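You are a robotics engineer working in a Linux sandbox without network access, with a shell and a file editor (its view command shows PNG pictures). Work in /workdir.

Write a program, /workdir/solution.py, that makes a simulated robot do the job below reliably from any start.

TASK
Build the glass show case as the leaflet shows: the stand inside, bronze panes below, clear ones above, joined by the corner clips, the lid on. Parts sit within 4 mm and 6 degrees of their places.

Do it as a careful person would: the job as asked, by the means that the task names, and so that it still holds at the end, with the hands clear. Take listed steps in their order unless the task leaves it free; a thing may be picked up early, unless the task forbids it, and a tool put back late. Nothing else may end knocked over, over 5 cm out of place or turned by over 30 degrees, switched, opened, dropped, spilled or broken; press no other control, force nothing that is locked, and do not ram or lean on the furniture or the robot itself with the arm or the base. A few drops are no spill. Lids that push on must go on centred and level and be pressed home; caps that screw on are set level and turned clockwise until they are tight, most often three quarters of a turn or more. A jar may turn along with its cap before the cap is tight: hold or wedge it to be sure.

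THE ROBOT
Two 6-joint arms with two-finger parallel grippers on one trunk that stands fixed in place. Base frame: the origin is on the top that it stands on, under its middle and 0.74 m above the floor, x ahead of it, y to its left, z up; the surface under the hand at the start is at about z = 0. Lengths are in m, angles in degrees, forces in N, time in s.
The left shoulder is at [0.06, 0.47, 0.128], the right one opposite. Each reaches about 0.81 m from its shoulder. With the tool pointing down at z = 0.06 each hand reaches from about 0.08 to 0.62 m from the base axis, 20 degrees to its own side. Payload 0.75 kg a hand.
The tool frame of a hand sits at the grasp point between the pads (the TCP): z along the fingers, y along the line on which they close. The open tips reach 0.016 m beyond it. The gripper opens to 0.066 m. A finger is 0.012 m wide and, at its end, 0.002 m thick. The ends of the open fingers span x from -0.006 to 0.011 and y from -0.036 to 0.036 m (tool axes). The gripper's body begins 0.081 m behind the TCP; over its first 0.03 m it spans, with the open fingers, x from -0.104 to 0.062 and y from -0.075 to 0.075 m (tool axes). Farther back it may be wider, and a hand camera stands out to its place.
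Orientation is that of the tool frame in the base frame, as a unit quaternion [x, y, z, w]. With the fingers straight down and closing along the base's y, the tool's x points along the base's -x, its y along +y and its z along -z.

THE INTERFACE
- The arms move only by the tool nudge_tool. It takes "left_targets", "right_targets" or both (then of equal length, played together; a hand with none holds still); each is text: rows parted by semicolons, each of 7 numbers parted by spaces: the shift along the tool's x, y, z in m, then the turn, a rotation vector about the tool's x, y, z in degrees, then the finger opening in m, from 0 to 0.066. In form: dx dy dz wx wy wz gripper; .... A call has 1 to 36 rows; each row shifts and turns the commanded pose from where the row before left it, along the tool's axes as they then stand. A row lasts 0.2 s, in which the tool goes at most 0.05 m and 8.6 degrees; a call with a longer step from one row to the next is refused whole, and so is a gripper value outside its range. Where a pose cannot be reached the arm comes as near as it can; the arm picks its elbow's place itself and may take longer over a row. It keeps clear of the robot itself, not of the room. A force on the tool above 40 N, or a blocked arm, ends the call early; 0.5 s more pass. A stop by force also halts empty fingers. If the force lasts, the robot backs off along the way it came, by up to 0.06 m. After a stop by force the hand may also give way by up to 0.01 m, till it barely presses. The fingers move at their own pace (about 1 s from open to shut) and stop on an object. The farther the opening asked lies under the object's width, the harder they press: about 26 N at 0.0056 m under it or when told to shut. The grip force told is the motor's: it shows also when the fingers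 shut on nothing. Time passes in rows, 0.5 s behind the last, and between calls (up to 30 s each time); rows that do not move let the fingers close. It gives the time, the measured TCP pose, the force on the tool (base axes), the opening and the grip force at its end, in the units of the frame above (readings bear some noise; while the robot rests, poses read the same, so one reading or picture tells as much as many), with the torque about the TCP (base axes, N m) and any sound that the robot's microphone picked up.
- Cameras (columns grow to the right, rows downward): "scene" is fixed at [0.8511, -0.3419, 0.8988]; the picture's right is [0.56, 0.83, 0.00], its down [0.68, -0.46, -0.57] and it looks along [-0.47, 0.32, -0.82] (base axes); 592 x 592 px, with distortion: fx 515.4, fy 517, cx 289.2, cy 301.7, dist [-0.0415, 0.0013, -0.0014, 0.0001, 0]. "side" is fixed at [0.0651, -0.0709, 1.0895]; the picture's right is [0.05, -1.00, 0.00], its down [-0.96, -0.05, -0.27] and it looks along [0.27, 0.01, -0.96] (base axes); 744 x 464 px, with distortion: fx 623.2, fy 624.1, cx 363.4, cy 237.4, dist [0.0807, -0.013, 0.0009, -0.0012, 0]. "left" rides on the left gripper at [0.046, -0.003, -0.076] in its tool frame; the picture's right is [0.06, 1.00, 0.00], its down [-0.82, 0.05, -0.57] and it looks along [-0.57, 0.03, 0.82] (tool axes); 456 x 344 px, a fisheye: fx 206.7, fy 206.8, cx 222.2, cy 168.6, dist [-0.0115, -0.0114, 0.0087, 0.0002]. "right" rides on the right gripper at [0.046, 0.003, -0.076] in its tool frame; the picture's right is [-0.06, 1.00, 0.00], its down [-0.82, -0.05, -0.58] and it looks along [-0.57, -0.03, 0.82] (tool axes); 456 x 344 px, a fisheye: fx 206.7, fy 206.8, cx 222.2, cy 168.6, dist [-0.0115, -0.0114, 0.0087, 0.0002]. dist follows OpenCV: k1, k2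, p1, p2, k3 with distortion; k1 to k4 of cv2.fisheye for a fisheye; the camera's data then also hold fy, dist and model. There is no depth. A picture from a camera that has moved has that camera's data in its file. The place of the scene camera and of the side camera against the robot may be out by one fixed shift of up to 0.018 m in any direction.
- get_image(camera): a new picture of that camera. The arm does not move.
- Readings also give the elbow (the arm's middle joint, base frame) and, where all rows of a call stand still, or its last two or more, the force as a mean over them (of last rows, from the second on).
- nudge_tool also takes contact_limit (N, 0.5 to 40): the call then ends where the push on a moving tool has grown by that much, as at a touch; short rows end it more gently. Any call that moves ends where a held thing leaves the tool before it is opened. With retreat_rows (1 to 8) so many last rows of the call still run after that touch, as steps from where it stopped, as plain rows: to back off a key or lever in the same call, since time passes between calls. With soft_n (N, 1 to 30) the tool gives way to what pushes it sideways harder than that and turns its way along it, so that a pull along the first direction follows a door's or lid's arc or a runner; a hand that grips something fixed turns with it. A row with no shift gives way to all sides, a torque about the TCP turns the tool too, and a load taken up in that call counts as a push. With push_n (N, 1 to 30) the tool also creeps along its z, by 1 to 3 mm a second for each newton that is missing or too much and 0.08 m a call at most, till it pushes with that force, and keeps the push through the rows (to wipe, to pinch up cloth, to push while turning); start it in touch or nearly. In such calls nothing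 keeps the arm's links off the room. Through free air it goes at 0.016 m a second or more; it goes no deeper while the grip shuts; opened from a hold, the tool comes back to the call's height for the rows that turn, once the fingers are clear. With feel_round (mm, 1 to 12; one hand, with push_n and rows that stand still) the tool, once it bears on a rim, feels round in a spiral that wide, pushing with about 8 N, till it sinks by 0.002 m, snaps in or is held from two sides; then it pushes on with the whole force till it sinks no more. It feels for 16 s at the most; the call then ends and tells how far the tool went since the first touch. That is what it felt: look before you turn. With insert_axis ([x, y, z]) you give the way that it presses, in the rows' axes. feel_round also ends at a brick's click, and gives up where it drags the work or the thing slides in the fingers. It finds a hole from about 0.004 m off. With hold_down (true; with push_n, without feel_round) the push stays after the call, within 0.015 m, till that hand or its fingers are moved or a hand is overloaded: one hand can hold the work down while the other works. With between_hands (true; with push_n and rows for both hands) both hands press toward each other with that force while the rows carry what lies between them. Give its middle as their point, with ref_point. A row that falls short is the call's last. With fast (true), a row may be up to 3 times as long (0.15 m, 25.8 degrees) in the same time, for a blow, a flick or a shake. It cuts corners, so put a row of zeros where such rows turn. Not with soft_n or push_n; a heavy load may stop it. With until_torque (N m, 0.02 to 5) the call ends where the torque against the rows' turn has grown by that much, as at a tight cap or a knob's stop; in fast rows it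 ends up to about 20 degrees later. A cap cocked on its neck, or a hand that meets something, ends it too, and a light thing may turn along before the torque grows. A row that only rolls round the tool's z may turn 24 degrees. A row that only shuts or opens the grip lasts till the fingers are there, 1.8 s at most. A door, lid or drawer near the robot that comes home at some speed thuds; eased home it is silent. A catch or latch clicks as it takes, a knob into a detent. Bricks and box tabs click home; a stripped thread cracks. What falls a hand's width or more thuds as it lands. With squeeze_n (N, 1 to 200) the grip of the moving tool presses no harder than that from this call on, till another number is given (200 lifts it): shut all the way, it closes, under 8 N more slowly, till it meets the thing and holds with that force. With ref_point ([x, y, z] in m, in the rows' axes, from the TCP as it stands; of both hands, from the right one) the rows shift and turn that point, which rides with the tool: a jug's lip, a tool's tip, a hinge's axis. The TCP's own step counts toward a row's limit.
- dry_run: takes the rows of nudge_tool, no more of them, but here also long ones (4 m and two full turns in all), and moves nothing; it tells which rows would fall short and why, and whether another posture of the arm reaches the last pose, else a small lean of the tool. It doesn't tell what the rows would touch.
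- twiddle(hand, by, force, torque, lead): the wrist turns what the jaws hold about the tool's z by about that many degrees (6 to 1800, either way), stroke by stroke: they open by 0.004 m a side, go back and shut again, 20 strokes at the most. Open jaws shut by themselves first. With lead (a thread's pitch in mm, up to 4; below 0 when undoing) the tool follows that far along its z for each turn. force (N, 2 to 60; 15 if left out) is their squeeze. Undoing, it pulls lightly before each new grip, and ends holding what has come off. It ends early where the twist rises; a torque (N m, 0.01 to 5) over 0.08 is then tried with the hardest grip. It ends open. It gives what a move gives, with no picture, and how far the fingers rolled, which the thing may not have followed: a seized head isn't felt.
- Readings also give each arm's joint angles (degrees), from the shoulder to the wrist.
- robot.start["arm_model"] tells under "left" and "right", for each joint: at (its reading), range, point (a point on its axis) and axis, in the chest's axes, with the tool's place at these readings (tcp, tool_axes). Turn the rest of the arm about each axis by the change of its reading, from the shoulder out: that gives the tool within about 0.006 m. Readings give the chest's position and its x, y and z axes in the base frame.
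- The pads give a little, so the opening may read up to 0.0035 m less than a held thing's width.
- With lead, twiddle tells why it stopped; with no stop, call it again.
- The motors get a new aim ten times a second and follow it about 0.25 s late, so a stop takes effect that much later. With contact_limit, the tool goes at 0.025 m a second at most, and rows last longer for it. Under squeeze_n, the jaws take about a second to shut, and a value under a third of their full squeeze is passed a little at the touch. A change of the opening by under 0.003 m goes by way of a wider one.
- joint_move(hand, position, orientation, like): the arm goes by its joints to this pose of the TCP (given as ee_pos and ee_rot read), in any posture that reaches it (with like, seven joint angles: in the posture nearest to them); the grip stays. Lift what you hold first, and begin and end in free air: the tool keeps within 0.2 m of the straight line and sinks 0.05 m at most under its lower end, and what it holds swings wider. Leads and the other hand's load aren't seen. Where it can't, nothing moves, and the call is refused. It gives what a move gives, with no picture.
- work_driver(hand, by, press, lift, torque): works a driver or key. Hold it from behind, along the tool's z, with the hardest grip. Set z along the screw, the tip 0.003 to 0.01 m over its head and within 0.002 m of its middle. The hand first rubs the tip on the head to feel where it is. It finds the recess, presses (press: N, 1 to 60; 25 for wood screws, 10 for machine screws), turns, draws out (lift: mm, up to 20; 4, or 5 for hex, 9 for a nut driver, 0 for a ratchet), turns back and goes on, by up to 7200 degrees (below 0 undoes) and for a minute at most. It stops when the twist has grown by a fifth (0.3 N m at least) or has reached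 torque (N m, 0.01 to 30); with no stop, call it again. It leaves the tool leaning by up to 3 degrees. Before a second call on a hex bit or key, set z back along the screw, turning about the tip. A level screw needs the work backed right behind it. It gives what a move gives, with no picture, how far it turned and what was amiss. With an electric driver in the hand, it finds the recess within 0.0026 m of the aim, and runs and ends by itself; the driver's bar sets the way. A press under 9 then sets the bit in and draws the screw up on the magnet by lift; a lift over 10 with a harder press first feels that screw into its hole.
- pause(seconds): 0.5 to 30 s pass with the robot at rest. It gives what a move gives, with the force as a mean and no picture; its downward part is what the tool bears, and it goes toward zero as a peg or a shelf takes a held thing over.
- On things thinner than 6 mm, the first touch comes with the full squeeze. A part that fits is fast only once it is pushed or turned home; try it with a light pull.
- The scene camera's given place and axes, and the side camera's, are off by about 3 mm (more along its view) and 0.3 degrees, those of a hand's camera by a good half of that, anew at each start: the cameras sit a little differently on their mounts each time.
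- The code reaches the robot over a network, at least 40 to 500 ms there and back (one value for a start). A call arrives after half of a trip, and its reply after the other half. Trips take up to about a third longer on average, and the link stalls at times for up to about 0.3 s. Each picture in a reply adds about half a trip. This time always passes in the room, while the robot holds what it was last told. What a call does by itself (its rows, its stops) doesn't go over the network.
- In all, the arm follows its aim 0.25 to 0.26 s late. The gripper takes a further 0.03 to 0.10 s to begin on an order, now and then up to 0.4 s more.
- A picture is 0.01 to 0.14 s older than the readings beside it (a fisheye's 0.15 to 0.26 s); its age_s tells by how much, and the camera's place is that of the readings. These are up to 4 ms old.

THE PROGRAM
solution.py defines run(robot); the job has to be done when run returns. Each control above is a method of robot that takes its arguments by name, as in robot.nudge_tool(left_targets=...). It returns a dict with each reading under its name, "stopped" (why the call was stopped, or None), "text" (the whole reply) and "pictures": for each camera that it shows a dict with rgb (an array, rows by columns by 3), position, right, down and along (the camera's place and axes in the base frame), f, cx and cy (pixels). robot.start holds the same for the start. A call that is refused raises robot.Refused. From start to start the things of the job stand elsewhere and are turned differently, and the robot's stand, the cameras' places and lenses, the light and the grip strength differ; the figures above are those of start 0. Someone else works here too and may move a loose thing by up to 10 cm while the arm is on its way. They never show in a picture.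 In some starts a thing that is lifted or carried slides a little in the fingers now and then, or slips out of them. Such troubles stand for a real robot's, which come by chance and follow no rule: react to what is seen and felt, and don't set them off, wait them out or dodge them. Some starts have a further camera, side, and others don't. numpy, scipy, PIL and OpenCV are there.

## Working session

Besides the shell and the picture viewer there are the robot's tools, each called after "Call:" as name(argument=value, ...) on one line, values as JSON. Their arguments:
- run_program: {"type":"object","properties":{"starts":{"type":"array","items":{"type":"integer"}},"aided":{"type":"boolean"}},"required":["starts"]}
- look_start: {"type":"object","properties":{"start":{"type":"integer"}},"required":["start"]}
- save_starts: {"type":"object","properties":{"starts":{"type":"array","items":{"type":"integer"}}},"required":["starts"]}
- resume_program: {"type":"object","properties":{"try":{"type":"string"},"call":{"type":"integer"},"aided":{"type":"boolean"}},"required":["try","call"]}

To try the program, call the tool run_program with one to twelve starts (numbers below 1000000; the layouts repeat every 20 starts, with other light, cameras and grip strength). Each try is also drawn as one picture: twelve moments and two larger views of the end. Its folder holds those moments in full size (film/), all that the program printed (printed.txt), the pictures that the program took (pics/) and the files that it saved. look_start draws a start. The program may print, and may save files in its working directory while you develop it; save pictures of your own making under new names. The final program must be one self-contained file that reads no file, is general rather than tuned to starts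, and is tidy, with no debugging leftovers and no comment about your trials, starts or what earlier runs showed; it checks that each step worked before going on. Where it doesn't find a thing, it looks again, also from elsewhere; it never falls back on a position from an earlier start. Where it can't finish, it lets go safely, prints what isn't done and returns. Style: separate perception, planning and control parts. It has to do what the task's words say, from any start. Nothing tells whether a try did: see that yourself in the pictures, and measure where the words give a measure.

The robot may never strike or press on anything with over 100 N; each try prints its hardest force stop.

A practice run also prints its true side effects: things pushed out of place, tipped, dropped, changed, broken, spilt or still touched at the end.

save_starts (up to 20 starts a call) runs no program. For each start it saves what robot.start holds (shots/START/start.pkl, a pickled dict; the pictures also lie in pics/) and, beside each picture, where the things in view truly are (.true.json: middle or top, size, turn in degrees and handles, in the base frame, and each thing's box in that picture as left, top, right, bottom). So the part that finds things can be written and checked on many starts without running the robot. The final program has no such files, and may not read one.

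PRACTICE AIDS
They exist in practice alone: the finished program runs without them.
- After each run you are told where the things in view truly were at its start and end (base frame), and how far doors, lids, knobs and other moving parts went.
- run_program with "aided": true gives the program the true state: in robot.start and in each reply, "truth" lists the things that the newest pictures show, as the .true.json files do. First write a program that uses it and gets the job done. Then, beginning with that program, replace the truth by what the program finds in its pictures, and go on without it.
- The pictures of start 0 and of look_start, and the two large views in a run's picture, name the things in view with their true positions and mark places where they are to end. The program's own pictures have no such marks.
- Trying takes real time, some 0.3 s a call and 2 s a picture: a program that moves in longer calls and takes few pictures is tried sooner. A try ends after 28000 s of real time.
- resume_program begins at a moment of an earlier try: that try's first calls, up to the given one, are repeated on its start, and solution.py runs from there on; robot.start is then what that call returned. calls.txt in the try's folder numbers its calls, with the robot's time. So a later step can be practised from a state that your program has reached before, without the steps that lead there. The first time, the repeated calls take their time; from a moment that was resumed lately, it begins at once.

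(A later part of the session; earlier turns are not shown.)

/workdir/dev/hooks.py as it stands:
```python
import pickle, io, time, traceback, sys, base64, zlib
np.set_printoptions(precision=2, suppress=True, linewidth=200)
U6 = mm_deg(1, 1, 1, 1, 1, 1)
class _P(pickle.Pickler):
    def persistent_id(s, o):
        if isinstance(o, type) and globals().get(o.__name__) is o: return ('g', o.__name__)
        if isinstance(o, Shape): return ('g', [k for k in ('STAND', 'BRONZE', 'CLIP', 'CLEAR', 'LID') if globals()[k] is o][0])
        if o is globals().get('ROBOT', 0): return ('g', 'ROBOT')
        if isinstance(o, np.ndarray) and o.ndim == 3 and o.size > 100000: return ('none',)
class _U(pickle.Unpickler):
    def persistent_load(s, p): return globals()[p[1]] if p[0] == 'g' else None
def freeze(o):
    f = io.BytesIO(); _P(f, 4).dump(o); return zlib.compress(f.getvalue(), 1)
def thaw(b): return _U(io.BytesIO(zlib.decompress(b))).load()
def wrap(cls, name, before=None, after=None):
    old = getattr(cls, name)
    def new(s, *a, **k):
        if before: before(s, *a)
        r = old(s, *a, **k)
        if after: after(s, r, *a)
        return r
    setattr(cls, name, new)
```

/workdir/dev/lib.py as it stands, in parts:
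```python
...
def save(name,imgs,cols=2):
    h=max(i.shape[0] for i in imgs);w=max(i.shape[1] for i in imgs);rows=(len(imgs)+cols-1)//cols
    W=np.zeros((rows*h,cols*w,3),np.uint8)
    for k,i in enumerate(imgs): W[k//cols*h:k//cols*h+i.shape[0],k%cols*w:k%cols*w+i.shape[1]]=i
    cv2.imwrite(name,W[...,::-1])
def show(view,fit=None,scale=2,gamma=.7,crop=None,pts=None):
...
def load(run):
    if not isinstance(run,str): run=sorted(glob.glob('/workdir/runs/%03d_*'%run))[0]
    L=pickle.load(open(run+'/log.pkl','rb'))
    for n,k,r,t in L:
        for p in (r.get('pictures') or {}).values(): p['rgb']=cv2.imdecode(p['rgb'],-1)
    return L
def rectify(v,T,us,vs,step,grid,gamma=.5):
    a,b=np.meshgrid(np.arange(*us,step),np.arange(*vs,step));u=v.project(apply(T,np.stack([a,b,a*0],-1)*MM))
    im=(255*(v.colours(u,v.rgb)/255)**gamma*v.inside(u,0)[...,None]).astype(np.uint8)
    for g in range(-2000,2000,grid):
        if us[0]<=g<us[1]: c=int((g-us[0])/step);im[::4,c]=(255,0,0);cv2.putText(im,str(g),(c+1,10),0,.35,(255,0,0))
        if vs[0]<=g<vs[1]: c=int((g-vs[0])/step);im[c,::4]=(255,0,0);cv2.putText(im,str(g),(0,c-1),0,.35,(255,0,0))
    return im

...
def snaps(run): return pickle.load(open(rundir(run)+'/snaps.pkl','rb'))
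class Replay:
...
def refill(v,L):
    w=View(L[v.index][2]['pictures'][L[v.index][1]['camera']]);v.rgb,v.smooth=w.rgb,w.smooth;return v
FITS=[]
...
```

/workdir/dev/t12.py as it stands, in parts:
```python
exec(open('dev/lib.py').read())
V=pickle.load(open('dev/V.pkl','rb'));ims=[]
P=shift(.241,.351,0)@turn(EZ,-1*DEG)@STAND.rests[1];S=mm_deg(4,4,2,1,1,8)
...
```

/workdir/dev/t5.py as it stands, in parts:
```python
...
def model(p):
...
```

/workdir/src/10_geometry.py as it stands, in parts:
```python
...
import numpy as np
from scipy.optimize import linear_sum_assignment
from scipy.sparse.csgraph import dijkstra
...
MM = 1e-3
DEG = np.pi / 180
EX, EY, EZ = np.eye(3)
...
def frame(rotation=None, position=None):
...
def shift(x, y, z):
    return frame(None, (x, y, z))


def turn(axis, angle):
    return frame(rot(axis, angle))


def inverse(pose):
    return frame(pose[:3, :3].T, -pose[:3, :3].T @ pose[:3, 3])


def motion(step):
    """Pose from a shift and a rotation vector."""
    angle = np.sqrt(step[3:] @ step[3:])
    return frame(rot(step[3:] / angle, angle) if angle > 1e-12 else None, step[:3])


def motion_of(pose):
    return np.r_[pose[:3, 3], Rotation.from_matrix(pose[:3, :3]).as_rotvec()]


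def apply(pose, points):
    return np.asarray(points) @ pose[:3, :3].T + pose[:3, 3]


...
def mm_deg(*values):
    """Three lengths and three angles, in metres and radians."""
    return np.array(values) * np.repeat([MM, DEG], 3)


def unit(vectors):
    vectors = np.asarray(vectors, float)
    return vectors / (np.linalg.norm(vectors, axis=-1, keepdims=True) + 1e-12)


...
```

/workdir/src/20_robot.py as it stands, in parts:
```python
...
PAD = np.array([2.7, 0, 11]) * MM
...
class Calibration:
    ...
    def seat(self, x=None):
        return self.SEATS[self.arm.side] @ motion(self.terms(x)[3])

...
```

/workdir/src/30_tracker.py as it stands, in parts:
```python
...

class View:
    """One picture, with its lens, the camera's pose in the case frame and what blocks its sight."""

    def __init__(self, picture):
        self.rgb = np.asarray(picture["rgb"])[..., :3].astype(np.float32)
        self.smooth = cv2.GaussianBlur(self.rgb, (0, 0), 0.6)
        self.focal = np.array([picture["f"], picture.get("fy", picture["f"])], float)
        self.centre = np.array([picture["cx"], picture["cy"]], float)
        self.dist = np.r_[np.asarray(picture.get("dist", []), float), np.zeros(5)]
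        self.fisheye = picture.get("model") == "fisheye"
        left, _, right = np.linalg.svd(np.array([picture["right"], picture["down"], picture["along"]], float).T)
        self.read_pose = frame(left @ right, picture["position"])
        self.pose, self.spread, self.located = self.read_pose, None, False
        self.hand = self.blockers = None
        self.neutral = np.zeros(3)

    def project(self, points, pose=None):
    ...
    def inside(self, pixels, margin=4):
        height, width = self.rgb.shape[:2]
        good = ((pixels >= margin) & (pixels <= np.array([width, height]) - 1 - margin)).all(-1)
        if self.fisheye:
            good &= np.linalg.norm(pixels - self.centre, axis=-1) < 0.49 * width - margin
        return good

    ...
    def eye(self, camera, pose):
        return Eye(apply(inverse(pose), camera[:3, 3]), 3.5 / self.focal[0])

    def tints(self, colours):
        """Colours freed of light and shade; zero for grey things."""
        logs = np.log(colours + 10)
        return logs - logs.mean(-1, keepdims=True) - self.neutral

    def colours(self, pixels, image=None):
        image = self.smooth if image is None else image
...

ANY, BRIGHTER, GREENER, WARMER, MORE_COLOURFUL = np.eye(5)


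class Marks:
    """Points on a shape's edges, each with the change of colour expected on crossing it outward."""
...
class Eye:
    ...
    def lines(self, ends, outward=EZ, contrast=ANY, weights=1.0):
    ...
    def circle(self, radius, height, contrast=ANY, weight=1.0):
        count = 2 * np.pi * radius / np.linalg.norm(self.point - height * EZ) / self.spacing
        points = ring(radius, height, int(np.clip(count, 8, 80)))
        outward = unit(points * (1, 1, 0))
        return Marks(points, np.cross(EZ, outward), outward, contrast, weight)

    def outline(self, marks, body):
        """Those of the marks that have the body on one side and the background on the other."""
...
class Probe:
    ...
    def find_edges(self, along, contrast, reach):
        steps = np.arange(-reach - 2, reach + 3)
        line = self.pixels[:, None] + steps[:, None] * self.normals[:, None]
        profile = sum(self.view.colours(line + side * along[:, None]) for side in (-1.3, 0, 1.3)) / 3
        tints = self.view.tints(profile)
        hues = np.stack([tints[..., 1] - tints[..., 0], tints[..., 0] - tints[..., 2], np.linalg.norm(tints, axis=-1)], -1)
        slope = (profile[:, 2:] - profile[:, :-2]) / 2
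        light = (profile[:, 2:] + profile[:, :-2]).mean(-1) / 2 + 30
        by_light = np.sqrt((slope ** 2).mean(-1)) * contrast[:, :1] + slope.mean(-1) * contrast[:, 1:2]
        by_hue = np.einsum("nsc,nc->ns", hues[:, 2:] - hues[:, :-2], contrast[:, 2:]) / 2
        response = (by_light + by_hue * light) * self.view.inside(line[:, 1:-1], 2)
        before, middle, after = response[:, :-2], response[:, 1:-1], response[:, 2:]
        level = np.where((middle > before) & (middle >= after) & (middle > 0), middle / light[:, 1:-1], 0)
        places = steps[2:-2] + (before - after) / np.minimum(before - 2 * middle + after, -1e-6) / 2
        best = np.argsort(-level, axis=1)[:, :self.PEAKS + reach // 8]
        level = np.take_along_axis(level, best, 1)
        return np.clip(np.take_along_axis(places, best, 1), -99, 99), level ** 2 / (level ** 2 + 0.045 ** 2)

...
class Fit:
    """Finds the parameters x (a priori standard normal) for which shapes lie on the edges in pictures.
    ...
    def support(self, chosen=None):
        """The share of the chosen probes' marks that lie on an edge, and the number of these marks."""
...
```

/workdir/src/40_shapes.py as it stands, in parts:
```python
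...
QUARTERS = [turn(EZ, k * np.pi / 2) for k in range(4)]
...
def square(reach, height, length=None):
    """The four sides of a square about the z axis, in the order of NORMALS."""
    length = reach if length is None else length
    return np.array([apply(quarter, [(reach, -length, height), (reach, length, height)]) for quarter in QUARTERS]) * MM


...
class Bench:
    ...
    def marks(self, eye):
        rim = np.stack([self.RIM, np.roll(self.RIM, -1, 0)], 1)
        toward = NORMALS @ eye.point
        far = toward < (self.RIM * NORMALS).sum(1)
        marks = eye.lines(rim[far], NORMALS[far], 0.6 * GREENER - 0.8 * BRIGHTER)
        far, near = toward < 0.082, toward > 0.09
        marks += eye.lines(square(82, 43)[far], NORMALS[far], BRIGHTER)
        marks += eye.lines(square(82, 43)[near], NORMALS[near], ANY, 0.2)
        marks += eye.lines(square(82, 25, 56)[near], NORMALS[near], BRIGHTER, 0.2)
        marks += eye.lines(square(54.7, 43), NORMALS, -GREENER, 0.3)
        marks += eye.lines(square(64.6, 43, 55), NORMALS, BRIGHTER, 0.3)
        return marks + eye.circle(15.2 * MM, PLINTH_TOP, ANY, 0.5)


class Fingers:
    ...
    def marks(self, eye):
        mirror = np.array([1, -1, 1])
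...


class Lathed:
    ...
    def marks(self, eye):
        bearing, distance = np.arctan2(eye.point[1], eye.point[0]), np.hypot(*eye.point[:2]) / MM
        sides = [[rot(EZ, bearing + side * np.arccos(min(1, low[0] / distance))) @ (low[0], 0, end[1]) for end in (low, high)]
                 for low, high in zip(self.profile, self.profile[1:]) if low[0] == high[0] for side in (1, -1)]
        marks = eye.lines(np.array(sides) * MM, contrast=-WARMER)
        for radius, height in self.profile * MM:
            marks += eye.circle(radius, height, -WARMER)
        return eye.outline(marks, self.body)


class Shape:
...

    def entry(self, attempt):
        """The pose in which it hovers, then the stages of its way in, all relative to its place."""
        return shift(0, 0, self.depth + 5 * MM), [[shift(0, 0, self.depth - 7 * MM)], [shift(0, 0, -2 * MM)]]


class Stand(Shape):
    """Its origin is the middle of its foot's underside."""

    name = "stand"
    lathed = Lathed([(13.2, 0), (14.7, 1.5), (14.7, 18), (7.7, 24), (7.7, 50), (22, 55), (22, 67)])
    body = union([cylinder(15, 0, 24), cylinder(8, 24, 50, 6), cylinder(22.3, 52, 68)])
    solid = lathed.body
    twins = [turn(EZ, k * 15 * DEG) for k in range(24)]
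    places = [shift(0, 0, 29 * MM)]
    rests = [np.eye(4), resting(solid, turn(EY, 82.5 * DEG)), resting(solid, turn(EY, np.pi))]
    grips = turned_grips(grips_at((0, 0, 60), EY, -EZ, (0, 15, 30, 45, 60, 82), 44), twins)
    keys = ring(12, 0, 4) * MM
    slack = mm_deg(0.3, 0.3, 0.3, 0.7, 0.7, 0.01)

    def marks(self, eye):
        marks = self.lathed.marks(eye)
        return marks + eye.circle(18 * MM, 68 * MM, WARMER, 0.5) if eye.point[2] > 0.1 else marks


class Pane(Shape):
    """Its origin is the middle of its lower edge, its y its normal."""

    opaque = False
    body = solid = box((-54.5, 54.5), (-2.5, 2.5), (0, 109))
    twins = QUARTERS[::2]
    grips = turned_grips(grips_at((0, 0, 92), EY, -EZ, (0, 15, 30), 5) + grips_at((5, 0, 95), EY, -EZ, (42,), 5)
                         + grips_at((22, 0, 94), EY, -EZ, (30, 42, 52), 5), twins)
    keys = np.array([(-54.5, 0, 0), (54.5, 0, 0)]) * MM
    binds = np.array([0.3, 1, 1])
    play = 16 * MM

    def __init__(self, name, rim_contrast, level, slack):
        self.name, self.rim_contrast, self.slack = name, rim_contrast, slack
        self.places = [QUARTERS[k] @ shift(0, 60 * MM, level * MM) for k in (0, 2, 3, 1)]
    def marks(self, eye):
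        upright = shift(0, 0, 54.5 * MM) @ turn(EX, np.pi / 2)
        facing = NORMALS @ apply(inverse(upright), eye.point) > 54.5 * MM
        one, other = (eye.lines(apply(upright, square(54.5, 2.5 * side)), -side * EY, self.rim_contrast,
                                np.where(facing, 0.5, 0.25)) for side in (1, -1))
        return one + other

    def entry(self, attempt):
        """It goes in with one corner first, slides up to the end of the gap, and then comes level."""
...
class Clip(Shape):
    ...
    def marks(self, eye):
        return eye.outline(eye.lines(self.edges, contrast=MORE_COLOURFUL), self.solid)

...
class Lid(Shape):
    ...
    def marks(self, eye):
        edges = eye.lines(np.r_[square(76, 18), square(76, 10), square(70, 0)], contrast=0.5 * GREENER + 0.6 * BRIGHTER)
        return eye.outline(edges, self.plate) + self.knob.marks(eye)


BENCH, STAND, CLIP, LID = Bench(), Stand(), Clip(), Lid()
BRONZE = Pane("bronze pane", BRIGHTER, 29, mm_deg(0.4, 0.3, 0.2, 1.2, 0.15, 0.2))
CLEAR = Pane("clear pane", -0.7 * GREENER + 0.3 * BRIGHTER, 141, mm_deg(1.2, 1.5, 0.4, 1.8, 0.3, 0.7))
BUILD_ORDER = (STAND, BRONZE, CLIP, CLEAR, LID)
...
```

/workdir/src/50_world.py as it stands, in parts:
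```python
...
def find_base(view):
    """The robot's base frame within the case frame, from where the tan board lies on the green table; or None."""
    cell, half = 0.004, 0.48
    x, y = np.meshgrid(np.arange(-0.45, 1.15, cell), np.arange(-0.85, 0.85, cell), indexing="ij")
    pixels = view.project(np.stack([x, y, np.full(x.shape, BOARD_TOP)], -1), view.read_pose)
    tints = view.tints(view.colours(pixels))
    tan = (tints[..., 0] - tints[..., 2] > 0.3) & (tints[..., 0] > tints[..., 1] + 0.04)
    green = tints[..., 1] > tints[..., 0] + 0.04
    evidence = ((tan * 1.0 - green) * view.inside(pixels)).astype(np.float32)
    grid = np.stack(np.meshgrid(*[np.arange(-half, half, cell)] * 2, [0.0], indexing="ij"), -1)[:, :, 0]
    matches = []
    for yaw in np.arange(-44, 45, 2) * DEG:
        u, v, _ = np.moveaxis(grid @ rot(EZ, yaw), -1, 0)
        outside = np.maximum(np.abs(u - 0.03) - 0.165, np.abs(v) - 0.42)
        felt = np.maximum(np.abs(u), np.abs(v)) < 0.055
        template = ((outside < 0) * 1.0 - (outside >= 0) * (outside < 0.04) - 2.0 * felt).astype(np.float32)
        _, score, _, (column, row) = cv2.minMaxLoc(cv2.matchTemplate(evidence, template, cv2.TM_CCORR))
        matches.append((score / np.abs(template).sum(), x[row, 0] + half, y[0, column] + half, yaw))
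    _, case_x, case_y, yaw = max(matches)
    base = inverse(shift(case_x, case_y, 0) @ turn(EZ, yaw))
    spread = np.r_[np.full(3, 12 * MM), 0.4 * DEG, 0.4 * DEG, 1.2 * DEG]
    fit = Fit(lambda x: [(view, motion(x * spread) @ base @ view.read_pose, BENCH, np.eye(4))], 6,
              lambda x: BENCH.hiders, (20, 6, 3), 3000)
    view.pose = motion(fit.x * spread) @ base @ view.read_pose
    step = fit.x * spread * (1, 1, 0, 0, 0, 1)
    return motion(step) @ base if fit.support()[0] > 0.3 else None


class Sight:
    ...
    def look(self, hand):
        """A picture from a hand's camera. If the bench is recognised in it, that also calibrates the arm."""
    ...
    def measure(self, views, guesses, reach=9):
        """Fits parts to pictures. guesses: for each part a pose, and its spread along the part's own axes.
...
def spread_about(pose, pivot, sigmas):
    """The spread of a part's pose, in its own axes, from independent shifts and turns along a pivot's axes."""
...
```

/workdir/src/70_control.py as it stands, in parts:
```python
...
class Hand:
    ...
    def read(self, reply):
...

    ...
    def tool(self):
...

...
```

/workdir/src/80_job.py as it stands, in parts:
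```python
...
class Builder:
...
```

```bash
cd /workdir; cp -r src dev/src_v2; python3 - <<'E'
import re
p='src/30_tracker.py';s=open(p).read()
s=s.replace('''        self.neutral = np.zeros(3)
''','')
s=s.replace('''    def tints(self, colours):
        """Colours freed of light and shade; zero for grey things."""
        logs = np.log(colours + 10)
        return logs - logs.mean(-1, keepdims=True) - self.neutral

''','')
s=s.replace('''class View:
''','''WHITE, TAN, GREEN, BROWN, BRASS, AMBER, AQUA = np.array(
    [(0.08, 0.06), (0.44, 0.18), (-0.04, 0.4), (0.45, -0.05), (1.1, 0.75), (0.9, 0.12), (-0.2, 0.8)])


def tints(colours):
    """How warm and how green colours are, whatever the light and shade."""
    return np.log(colours + 10) @ np.array([(1, -1.25), (0, 2.5), (-1, -1.25)], np.float32)


def cue(tint=WHITE, leaving=0.0, brighter=0.0, anyhow=0.0):
    """What marks an edge on the way outward: the colour leaves a tint, gets brighter, or changes anyhow."""
    return np.r_[tint, leaving, brighter, anyhow]


ANY, BRIGHTER = cue(anyhow=1), cue(brighter=1)


class View:
''')
s=s.replace('''ANY, BRIGHTER, GREENER, WARMER, MORE_COLOURFUL = np.eye(5)


''','')
a=s.index("        tints = self.view.tints(profile)");b=s.index("        before, middle, after")
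s=s[:a]+'''        strangeness = np.linalg.norm(tints(profile) - contrast[:, None, :2], axis=-1)
        slope = (profile[:, 2:] - profile[:, :-2]) / 2
        light = np.exp(np.log((profile[:, 2:] + profile[:, :-2]) / 2 + 10).mean(-1))
        by_tint = (strangeness[:, 2:] - strangeness[:, :-2]) / 2 * light ** 2 / maximum_filter1d(light, 7)
        changes = np.stack([by_tint, slope.mean(-1), np.sqrt((slope ** 2).mean(-1))], -1)
        response = (changes * contrast[:, None, 2:]).sum(-1) * self.view.inside(line[:, 1:-1], 2)
'''+s[b:]
s=s.replace("middle / light[:, 1:-1], 0)","middle / (light[:, 1:-1] + 20), 0)")
open(p,'w').write(s)
p='src/10_geometry.py';s=open(p).read()
s=s.replace("from scipy.optimize","from scipy.ndimage import maximum_filter1d\nfrom scipy.optimize");open(p,'w').write(s)
p='src/40_shapes.py';s=open(p).read()
s=s.replace("0.6 * GREENER - 0.8 * BRIGHTER","cue(TAN, 0.4, -0.8)").replace("NORMALS, -GREENER, 0.3","NORMALS, cue(GREEN, 1), 0.3")
s=s.replace("contrast=-WARMER)","contrast=cue(BRASS, 1))").replace("height, -WARMER)","height, cue(BRASS, 1))")
s=s.replace('''        marks = self.lathed.marks(eye)
        return marks + eye.circle(18 * MM, 68 * MM, WARMER, 0.5) if eye.point[2] > 0.1 else marks
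''','''        return self.lathed.marks(eye)
''').replace("places = [shift(0, 0, 29 * MM)]","places = [shift(0, 0, 27 * MM)]\n    depth = 16 * MM")
a=s.index("        upright = shift(0, 0, 54.5 * MM)");b=s.index("    def entry(self, attempt):\n        \"\"\"It goes in with one")
s=s[:a]+'''        return eye.outline(eye.lines(self.edges, contrast=self.rim_contrast, weights=0.5), self.body)

'''+s[b:]
s=s.replace('''    twins = QUARTERS[::2]
''','''    edges = apply(shift(0, 0, 54.5 * MM) @ turn(EX, np.pi / 2), np.r_[square(54.5, 2.5), square(54.5, -2.5)])
    twins = QUARTERS[::2]
''')
s=s.replace("contrast=MORE_COLOURFUL","contrast=cue(WHITE, 1)").replace("0.5 * GREENER + 0.6 * BRIGHTER","cue(BROWN, 0.6, 0.5)")
s=s.replace('"bronze pane", BRIGHTER','"bronze pane", cue(AMBER, 1, 0.4)').replace("-0.7 * GREENER + 0.3 * BRIGHTER","cue(AQUA, 1, 0.15)")
open(p,'w').write(s)
p='src/50_world.py';s=open(p).read()
s=s.replace('''    tints = view.tints(view.colours(pixels))
    tan = (tints[..., 0] - tints[..., 2] > 0.3) & (tints[..., 0] > tints[..., 1] + 0.04)
    green = tints[..., 1] > tints[..., 0] + 0.04
''','''    tan, green = (np.linalg.norm(tints(view.colours(pixels)) - tint, axis=-1) < 0.19 for tint in (TAN, GREEN))
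''')
open(p,'w').write(s)
E
cat > dev/remeas.py <<'E'
# usage: remeas.py run [idx..] [z]: redo looks+measures of held parts from the first hold guess; compare with truth
exec(open('dev/lib.py').read())
run=int(sys.argv[1]);want=[int(a) for a in sys.argv[2:] if a.isdigit()];L=load(run);ims=[]
TR={'stand':'display stand','clip':'corner clip','lid':'case lid'}
CEN={'stand':(0,0,.034),'clip':(.009,.009,0),'lid':(0,0,.0215)}
pl=[t for l in L for t in (l[2].get('truth') or []) if t['name']=='case plinth'];O=(*pl[0]['centre'][:2],0)
SN=snaps(run);looks={i+1:b for tag,i,b in SN if tag=='look'};hold={}
for tag,i,b in SN:
    if tag!='measure': continue
    ROBOT=Replay(L,i);S,views,guesses,*rest=thaw(b)
    if len(views)<2: continue
    p=list(guesses)[0];h=views[0].hand;hold.setdefault(p.shape.name,h.hold)
    if want and i not in want: continue
    for v in views:
        refill(v,L);ROBOT=Replay(L,v.index-1);S2,h2=thaw(looks[v.index]);w=S2.look(h2);v.pose,v.spread=w.pose,w.spread;v.fit=FITS[-1]
    pose=views[0].pose@inverse(h.model.seat())@hold[p.shape.name];guesses[p]=(pose,spread_about(pose,h.tool()@shift(*PAD),Builder.IN_HAND))
    f=S.measure(views,guesses,*rest)[p]
    c=apply(f.pose,CEN.get(p.shape.name,(0,0,.0545)));s='%s %.2f/%d'%(p.shape.name,f.support,f.count)
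    T=[t for v in views for t in (L[v.index][2].get('truth') or []) if t['name']==TR.get(p.shape.name,p.shape.name)]
    t=min(T,key=lambda t:np.linalg.norm(np.array(t['centre'])-O-c))
    s+=' err %s tilt %.1f/%d'%(((c-t['centre']+O)/MM).round(1),np.degrees(np.arccos(abs(f.pose[2,2]))),t['tilt'])
    print(i,s,'hold',motion_of(inverse(pose)@f.pose)/U6,'looks',['%.2f'%v.fit.support()[0] for v in views])
    if want:
        for v in views:
            if 'z' in sys.argv:
                u=v.project(c[None])[0];u=np.clip(u,(75,57),(381,287));ims.append(show(v,FITS[-1],6,crop=(u[0]-75,u[1]-57,u[0]+75,u[1]+57)))
            elif 'l' in sys.argv: ims.append(show(v,v.fit,2))
            else: ims.append(show(v,FITS[-1],2))
if ims: save('v/a.png',ims,2)
E
python3 dev/remeas.py 9
```

```text
53 stand 0.48/162 err [-0.1 -0.5 -0.1] tilt 1.9/1 hold [-2.05  1.11  1.55  0.75  1.52 -0.01] looks ['0.64', '0.66']
59 stand 0.51/163 err [-0.  -2.1 -0.8] tilt 2.2/2 hold [ 0.12  0.18  1.07 -0.02 -0.35  0.03] looks ['0.66', '0.67']
65 stand 0.54/126 err [-0.3 -1.  -0.1] tilt 0.9/3 hold [-1.93  0.73  1.4   0.45  1.5  -0.05] looks ['0.66', '0.68']
68 stand 0.47/162 err [-0.2 -1.4 -1. ] tilt 2.3/2 hold [-0.23  0.03  1.05 -0.15  0.08 -0.02] looks ['0.66', '0.68']
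75 stand 0.53/124 err [-0.3 -0.2  0.1] tilt 1.3/2 hold [-2.11  0.95  1.38  0.54  1.53 -0.04] looks ['0.64', '0.68']
78 stand 0.48/160 err [-0.7 -0.3  0.1] tilt 1.6/2 hold [-2.03  1.16  1.73  0.73  1.46 -0.02] looks ['0.66', '0.67']
85 stand 0.51/164 err [-0.4  0.2  0.7] tilt 2.1/4 hold [-1.99  1.1   1.88  0.69  1.14 -0.  ] looks ['0.67', '0.69']
88 stand 0.52/163 err [ 0.4 -1.2 -0.8] tilt 3.6/4 hold [ 0.08  0.46  1.18  0.23 -0.39  0.06] looks ['0.66', '0.68']
95 stand 0.57/122 err [ 0.2 -1.5 -0.4] tilt 1.3/2 hold [-0.96  0.69  1.41  0.36  0.5   0.01] looks ['0.64', '0.70']
98 stand 0.58/111 err [-0.2 -1.1  0.4] tilt 0.4/2 hold [-1.53  0.92  1.23  0.64  1.16  0.  ] looks ['0.64', '0.70']
113 bronze pane 0.60/112 err [ 0.9  0.4 -1.2] tilt 3.1/4 hold [ 0.54 -0.71 -0.48 -0.34 -0.93  0.15] looks ['0.59', '0.77']
119 bronze pane 0.61/115 err [ 0.3 -0.4 -1.1] tilt 1.3/2 hold [ 0.47 -0.84 -0.01 -0.46 -0.53 -0.07] looks ['0.57', '0.76']
122 bronze pane 0.54/114 err [-0.   0.7 -0.5] tilt 0.9/2 hold [ 0.22 -1.16  0.62 -0.65 -1.   -0.07] looks ['0.57', '0.76']
128 bronze pane 0.53/125 err [0.4 0.2 0.6] tilt 4.3/3 hold [ 0.83 -1.14  1.84 -0.65 -1.08 -0.01] looks ['0.57', '0.77']
134 bronze pane 0.57/110 err [ 0.2  0.8 -1.3] tilt 0.5/1 hold [ 0.63 -1.2  -0.62 -0.58 -0.43 -0.09] looks ['0.58', '0.76']
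137 bronze pane 0.60/99 err [-0.3 -0.6 -0.3] tilt 1.2/0 hold [ 2.81 -0.87  0.3  -0.65 -1.99 -0.11] looks ['0.57', '0.77']
140 bronze pane 0.60/117 err [0.3 0.4 0.6] tilt 0.9/1 hold [ 2.5  -0.86  1.58 -0.6  -1.95 -0.02] looks ['0.59', '0.78']
146 bronze pane 0.60/129 err [0.4 0.7 0.1] tilt 4.1/4 hold [ 2.16 -1.17  1.74 -0.63 -1.37 -0.08] looks ['0.58', '0.76']
153 bronze pane 0.53/138 err [ 0.1 -0.3 -1.1] tilt 3.7/3 hold [ 2.94 -0.45 -0.2  -0.22 -2.38  0.06] looks ['0.57', '0.78']
156 bronze pane 0.58/103 err [-0.1 -0.3 -1.2] tilt 2.6/3 hold [ 0.7  -1.64 -0.04 -0.93 -1.59  0.22] looks ['0.56', '0.76']
159 bronze pane 0.58/126 err [ 0.2  0.7 -0.4] tilt 2.0/3 hold [ 1.5  -1.46  1.49 -0.83 -0.99  0.14] looks ['0.57', '0.76']
165 bronze pane 0.65/144 err [0.  0.  0.2] tilt 6.3/6 hold [ 2.    0.02  1.69 -0.01 -1.19  0.2 ] looks ['0.56', '0.77']
168 bronze pane 0.59/144 err [ 0.8 -0.5  0.5] tilt 7.1/7 hold [ 2.02 -0.11  1.58 -0.05 -1.31  0.08] looks ['0.55', '0.77']
173 bronze pane 0.58/142 err [ 0.4 -0.6 -0.7] tilt 5.8/6 hold [ 1.43  0.16  0.92  0.06 -0.82  0.26] looks ['0.56', '0.77']
176 bronze pane 0.58/126 err [ 0.2  0.5 -0.8] tilt 4.9/5 hold [ 1.57 -1.5   0.66 -0.83 -1.14  0.13] looks ['0.58', '0.76']
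179 bronze pane 0.59/127 err [ 0.   0.2 -0.3] tilt 4.9/5 hold [ 1.52 -1.1   1.49 -0.63 -1.15  0.19] looks ['0.57', '0.76']
184 bronze pane 0.54/127 err [-0.   0.9  0.8] tilt 4.8/5 hold [ 0.55 -1.07  1.48 -0.61 -0.65  0.16] looks ['0.57', '0.77']
187 bronze pane 0.58/132 err [-0.1  0.4  0.1] tilt 4.9/5 hold [ 1.17 -0.79  1.19 -0.47 -0.36  0.16] looks ['0.57', '0.76']
```

```bash
cd /workdir; python3 dev/remeas.py 9 59 128 z >/dev/null; python3 -c "
import cv2;a=cv2.imread('v/a.png');cv2.imwrite('v/a.png',cv2.resize(a,None,fx=.8,fy=.8,interpolation=cv2.INTER_AREA))"
```

```text
(no output)
```

View /workdir/v/a.png

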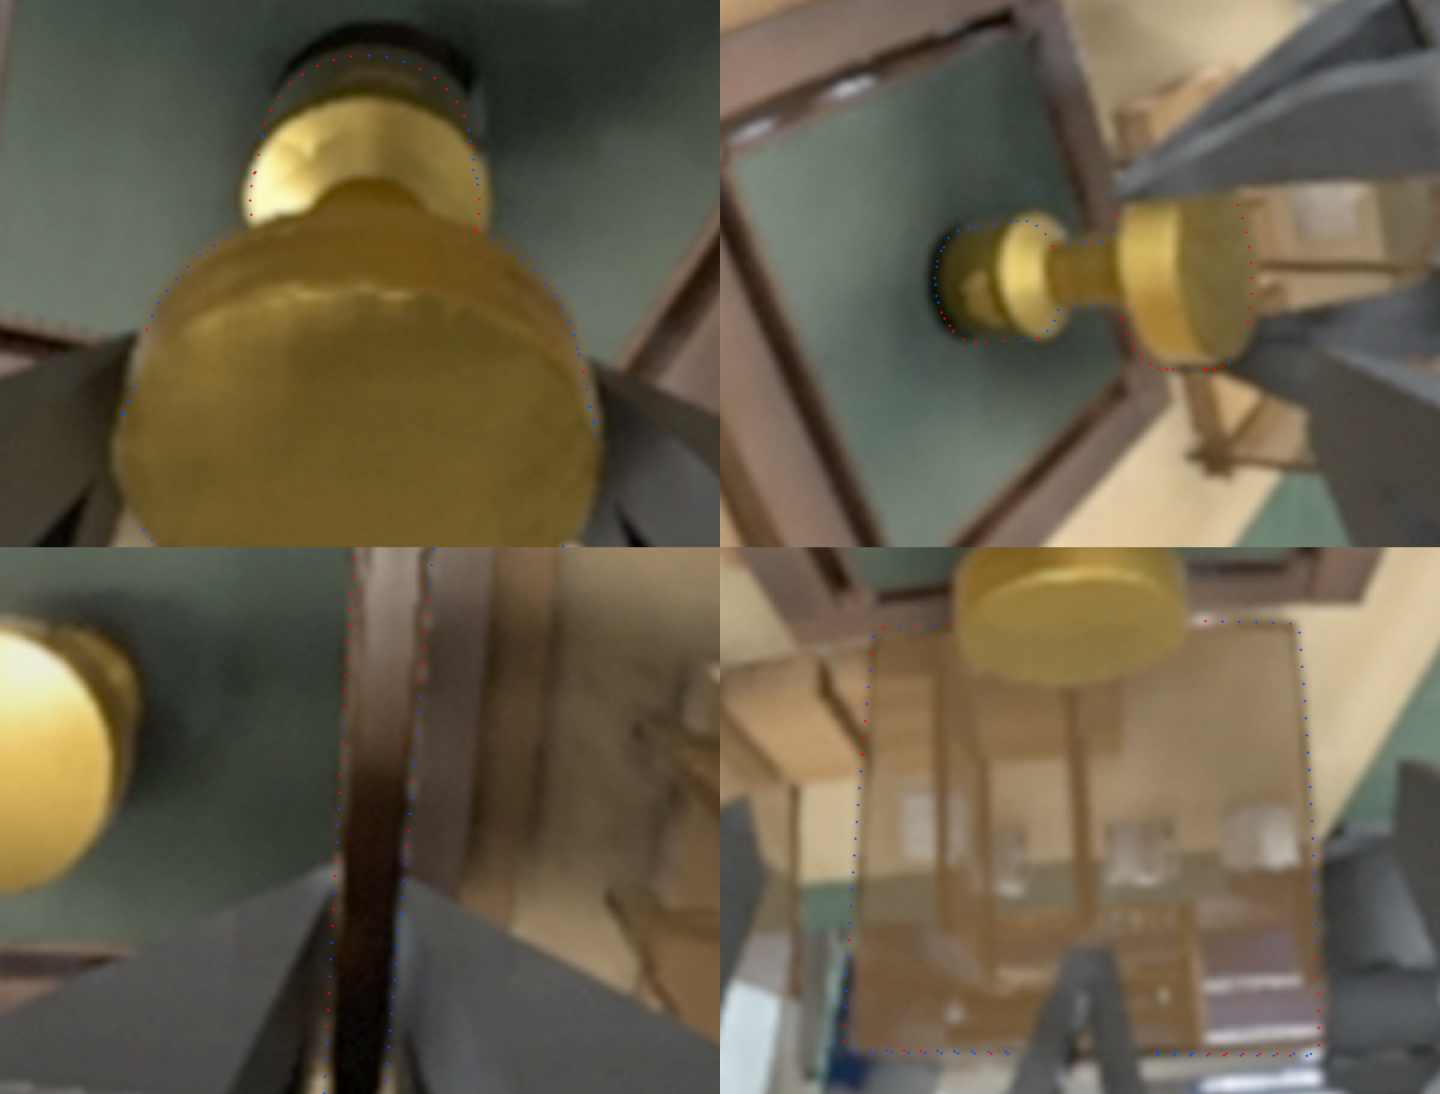

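```bash
cd /workdir; cat > dev/t.py <<'E'
exec(open('dev/lib.py').read())
V=pickle.load(open('dev/V.pkl','rb'));print(type(V),len(V))
it=V.items() if isinstance(V,dict) else enumerate(V)
ims=[]
for k,v in it:
    print(k,(v.pose[:3,3]/MM).round(),v.pose[:3,2]);im=show(v,scale=1).copy();cv2.putText(im,str(k),(5,20),0,.6,(255,255,0),2);ims.append(cv2.resize(im,None,fx=.66,fy=.66))
save('v/a.png',ims,5)
E
python3 dev/t.py
```

```text
<class 'dict'> 28
(7, 6) [ -74. -405.  144.] [ 0.93 -0.03 -0.37]
(7, 8) [-100. -468.  179.] [ 0.88  0.32 -0.37]
(7, 10) [-120. -479.  145.] [ 0.92  0.34 -0.2 ]
(7, 12) [ -63. -455.  144.] [ 0.87  0.32 -0.37]
(7, 14) [-62. 160. 264.] [ 0.47 -0.4  -0.79]
(7, 16) [-63. 250. 219.] [ 0.36 -0.77 -0.53]
(7, 18) [-59. 253. 218.] [-0.05 -0.71 -0.7 ]
(7, 21) [-146.  163.  220.] [ 0.65  0.06 -0.76]
(7, 23) [128. 302. 123.] [ 0.84  0.39 -0.37]
(7, 25) [263. 372. 178.] [-0.37  0.07 -0.93]
(7, 27) [212. 349. 180.] [ 0.47  0.04 -0.88]
(7, 29) [266. 364. 176.] [-0.42 -0.22 -0.88]
(7, 31) [ 12.  11. 201.] [-0.32  0.11 -0.94]
(7, 33) [-24.  50. 160.] [ 0.3  -0.62 -0.73]
(7, 35) [-12.  -2. 198.] [ 0.04  0.31 -0.95]
(7, 41) [   8. -459.  229.] [ 0.05  0.48 -0.88]
(8, 6) [ -63. -212.  264.] [ 0.46  0.41 -0.79]
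(8, 8) [   1. -242.  267.] [-0.31  0.36 -0.88]
(8, 10) [ -62. -307.  224.] [-0.05  0.71 -0.7 ]
(8, 13) [-103. -391.  172.] [ 0.68  0.63 -0.39]
(8, 15) [ -54. -451.  155.] [ 0.83  0.31 -0.46]
(8, 17) [ -62. -404.  154.] [ 0.89 -0.03 -0.45]
(8, 19) [-62. 160. 263.] [ 0.46 -0.4  -0.79]
(8, 21) [-63. 249. 220.] [ 0.36 -0.76 -0.53]
(8, 25) [-102. -200.  324.] [0.42 0.91 0.06]
(8, 28) [-104. -201.  324.] [0.42 0.91 0.05]
(8, 31) [-102. -200.  323.] [0.41 0.91 0.05]
(8, 33) [ -10. -407.  221.] [ 0.35  0.31 -0.88]
```

View /workdir/v/a.png

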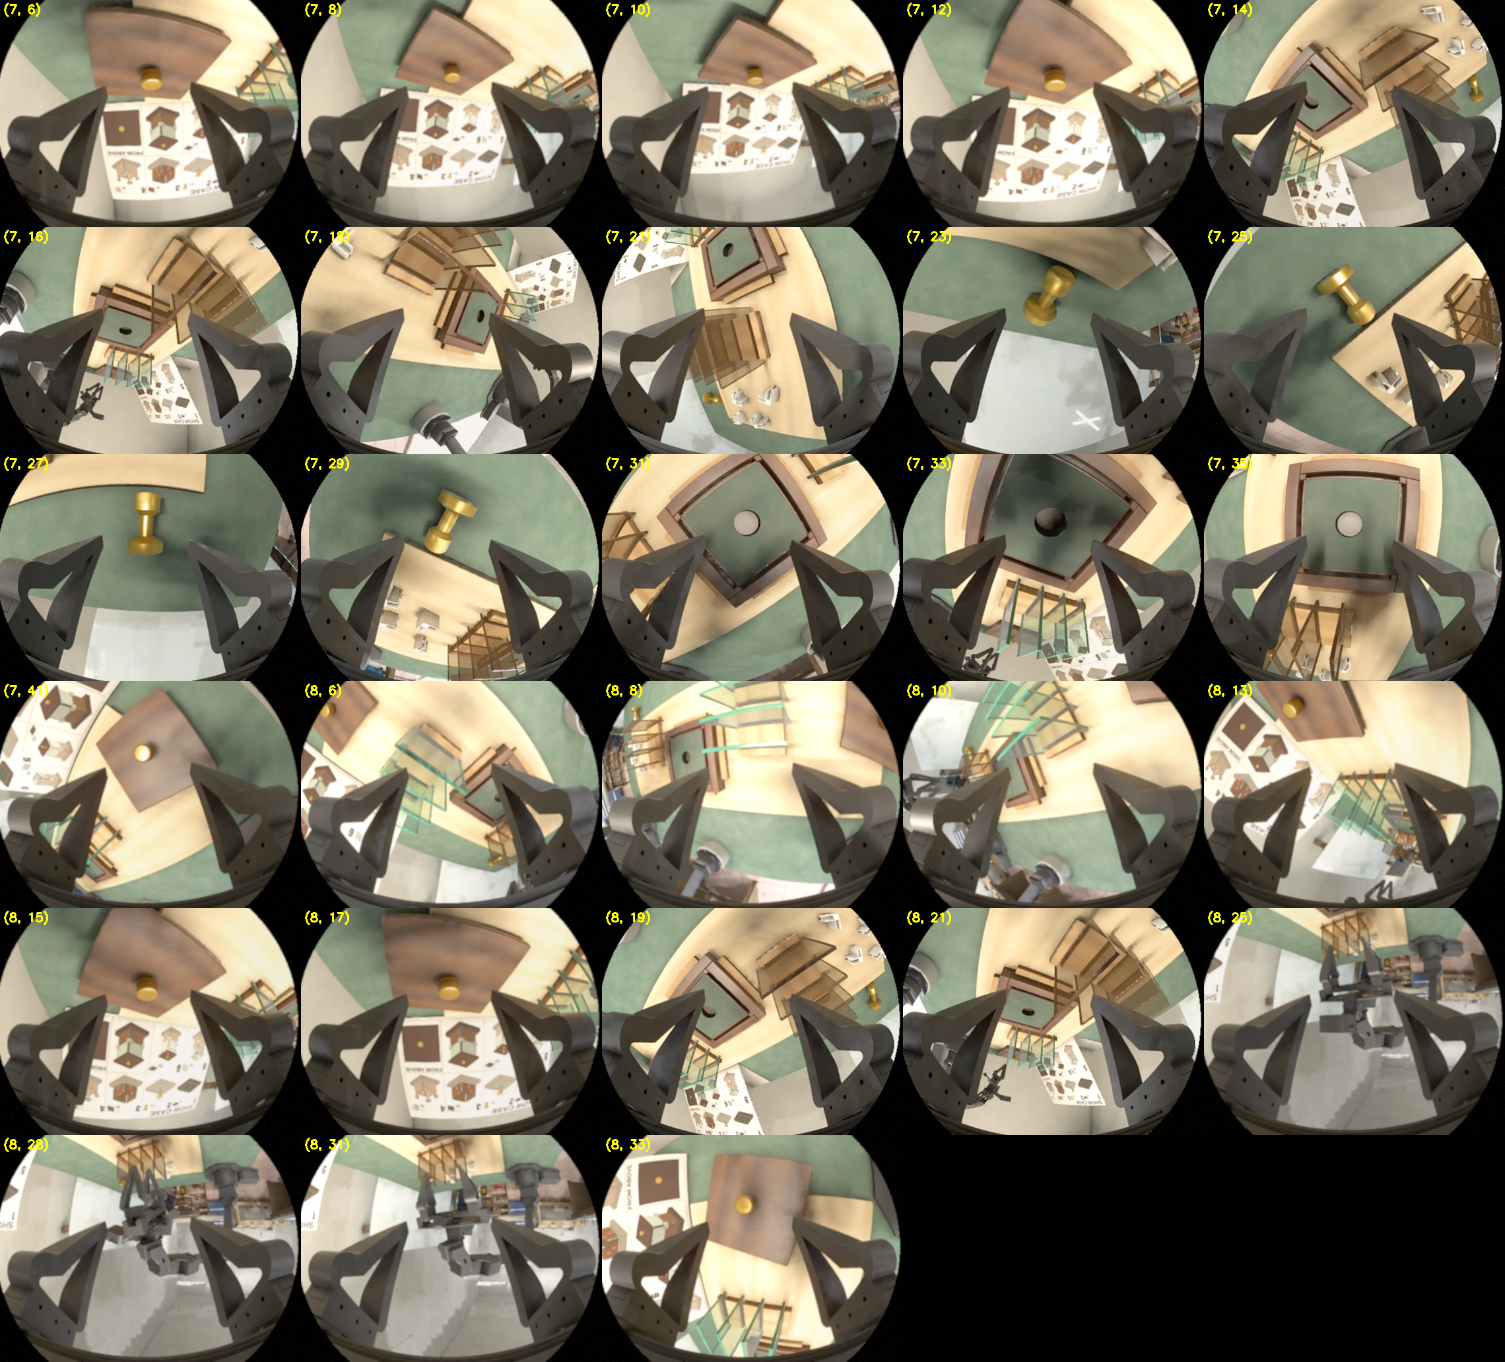

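```bash
cd /workdir; cat > dev/t.py <<'E'
exec(open('dev/lib.py').read())
V=pickle.load(open('dev/V.pkl','rb'))
vs=[V[7,i] for i in (23,25,27,29)]
# pose from views
best=None
for yaw in range(0,360,20):
    P=shift(.241,.351,0)@turn(EZ,yaw*DEG)@STAND.rests[1];sp=spread_about(P,shift(.241,.351,.02),mm_deg(6,6,2,2,2,12))
    f=Fit(lambda x:[(v,v.pose@motion(x[6+6*k:12+6*k]*mm_deg(1,1,1,.2,.2,.2)),STAND,P@motion(sp@x[:6])) for k,v in enumerate(vs)],30,lambda x:None,(20,6,3),3000)
    if best is None or f.support()[0]>best[0]: best=(f.support()[0],P@motion(sp@f.x[:6]),f)
s,P,f=best;print(s,P[:3,3]/MM,P[:3,2]);ims=[]
for k,v in enumerate(vs[1:],1):
    v.pose=v.pose@motion(f.x[6+6*k:12+6*k]*mm_deg(1,1,1,.2,.2,.2))
    e=apply(inverse(P),v.pose[:3,3]);n=unit(e*(1,1,0));T=P@frame(np.c_[EZ,np.cross(n,EZ),n]);print(e/MM)
    ims.append(rectify(v,T,(-10,80),(-30,30),.16,10,.8))
v=V[7,35];ims.append(rectify(v,shift(0,0,.043),(-45,45),(-30,30),.16,5,.6))
save('v/a.png',ims,2)
E
python3 dev/t.py
```

```text
0.6090959265354835 [207.18 351.36  13.38] [1.   0.01 0.08]
[-160.25   21.51   68.61]
[-165.56   -1.32   17.23]
[-159.49   13.33   72.48]
```

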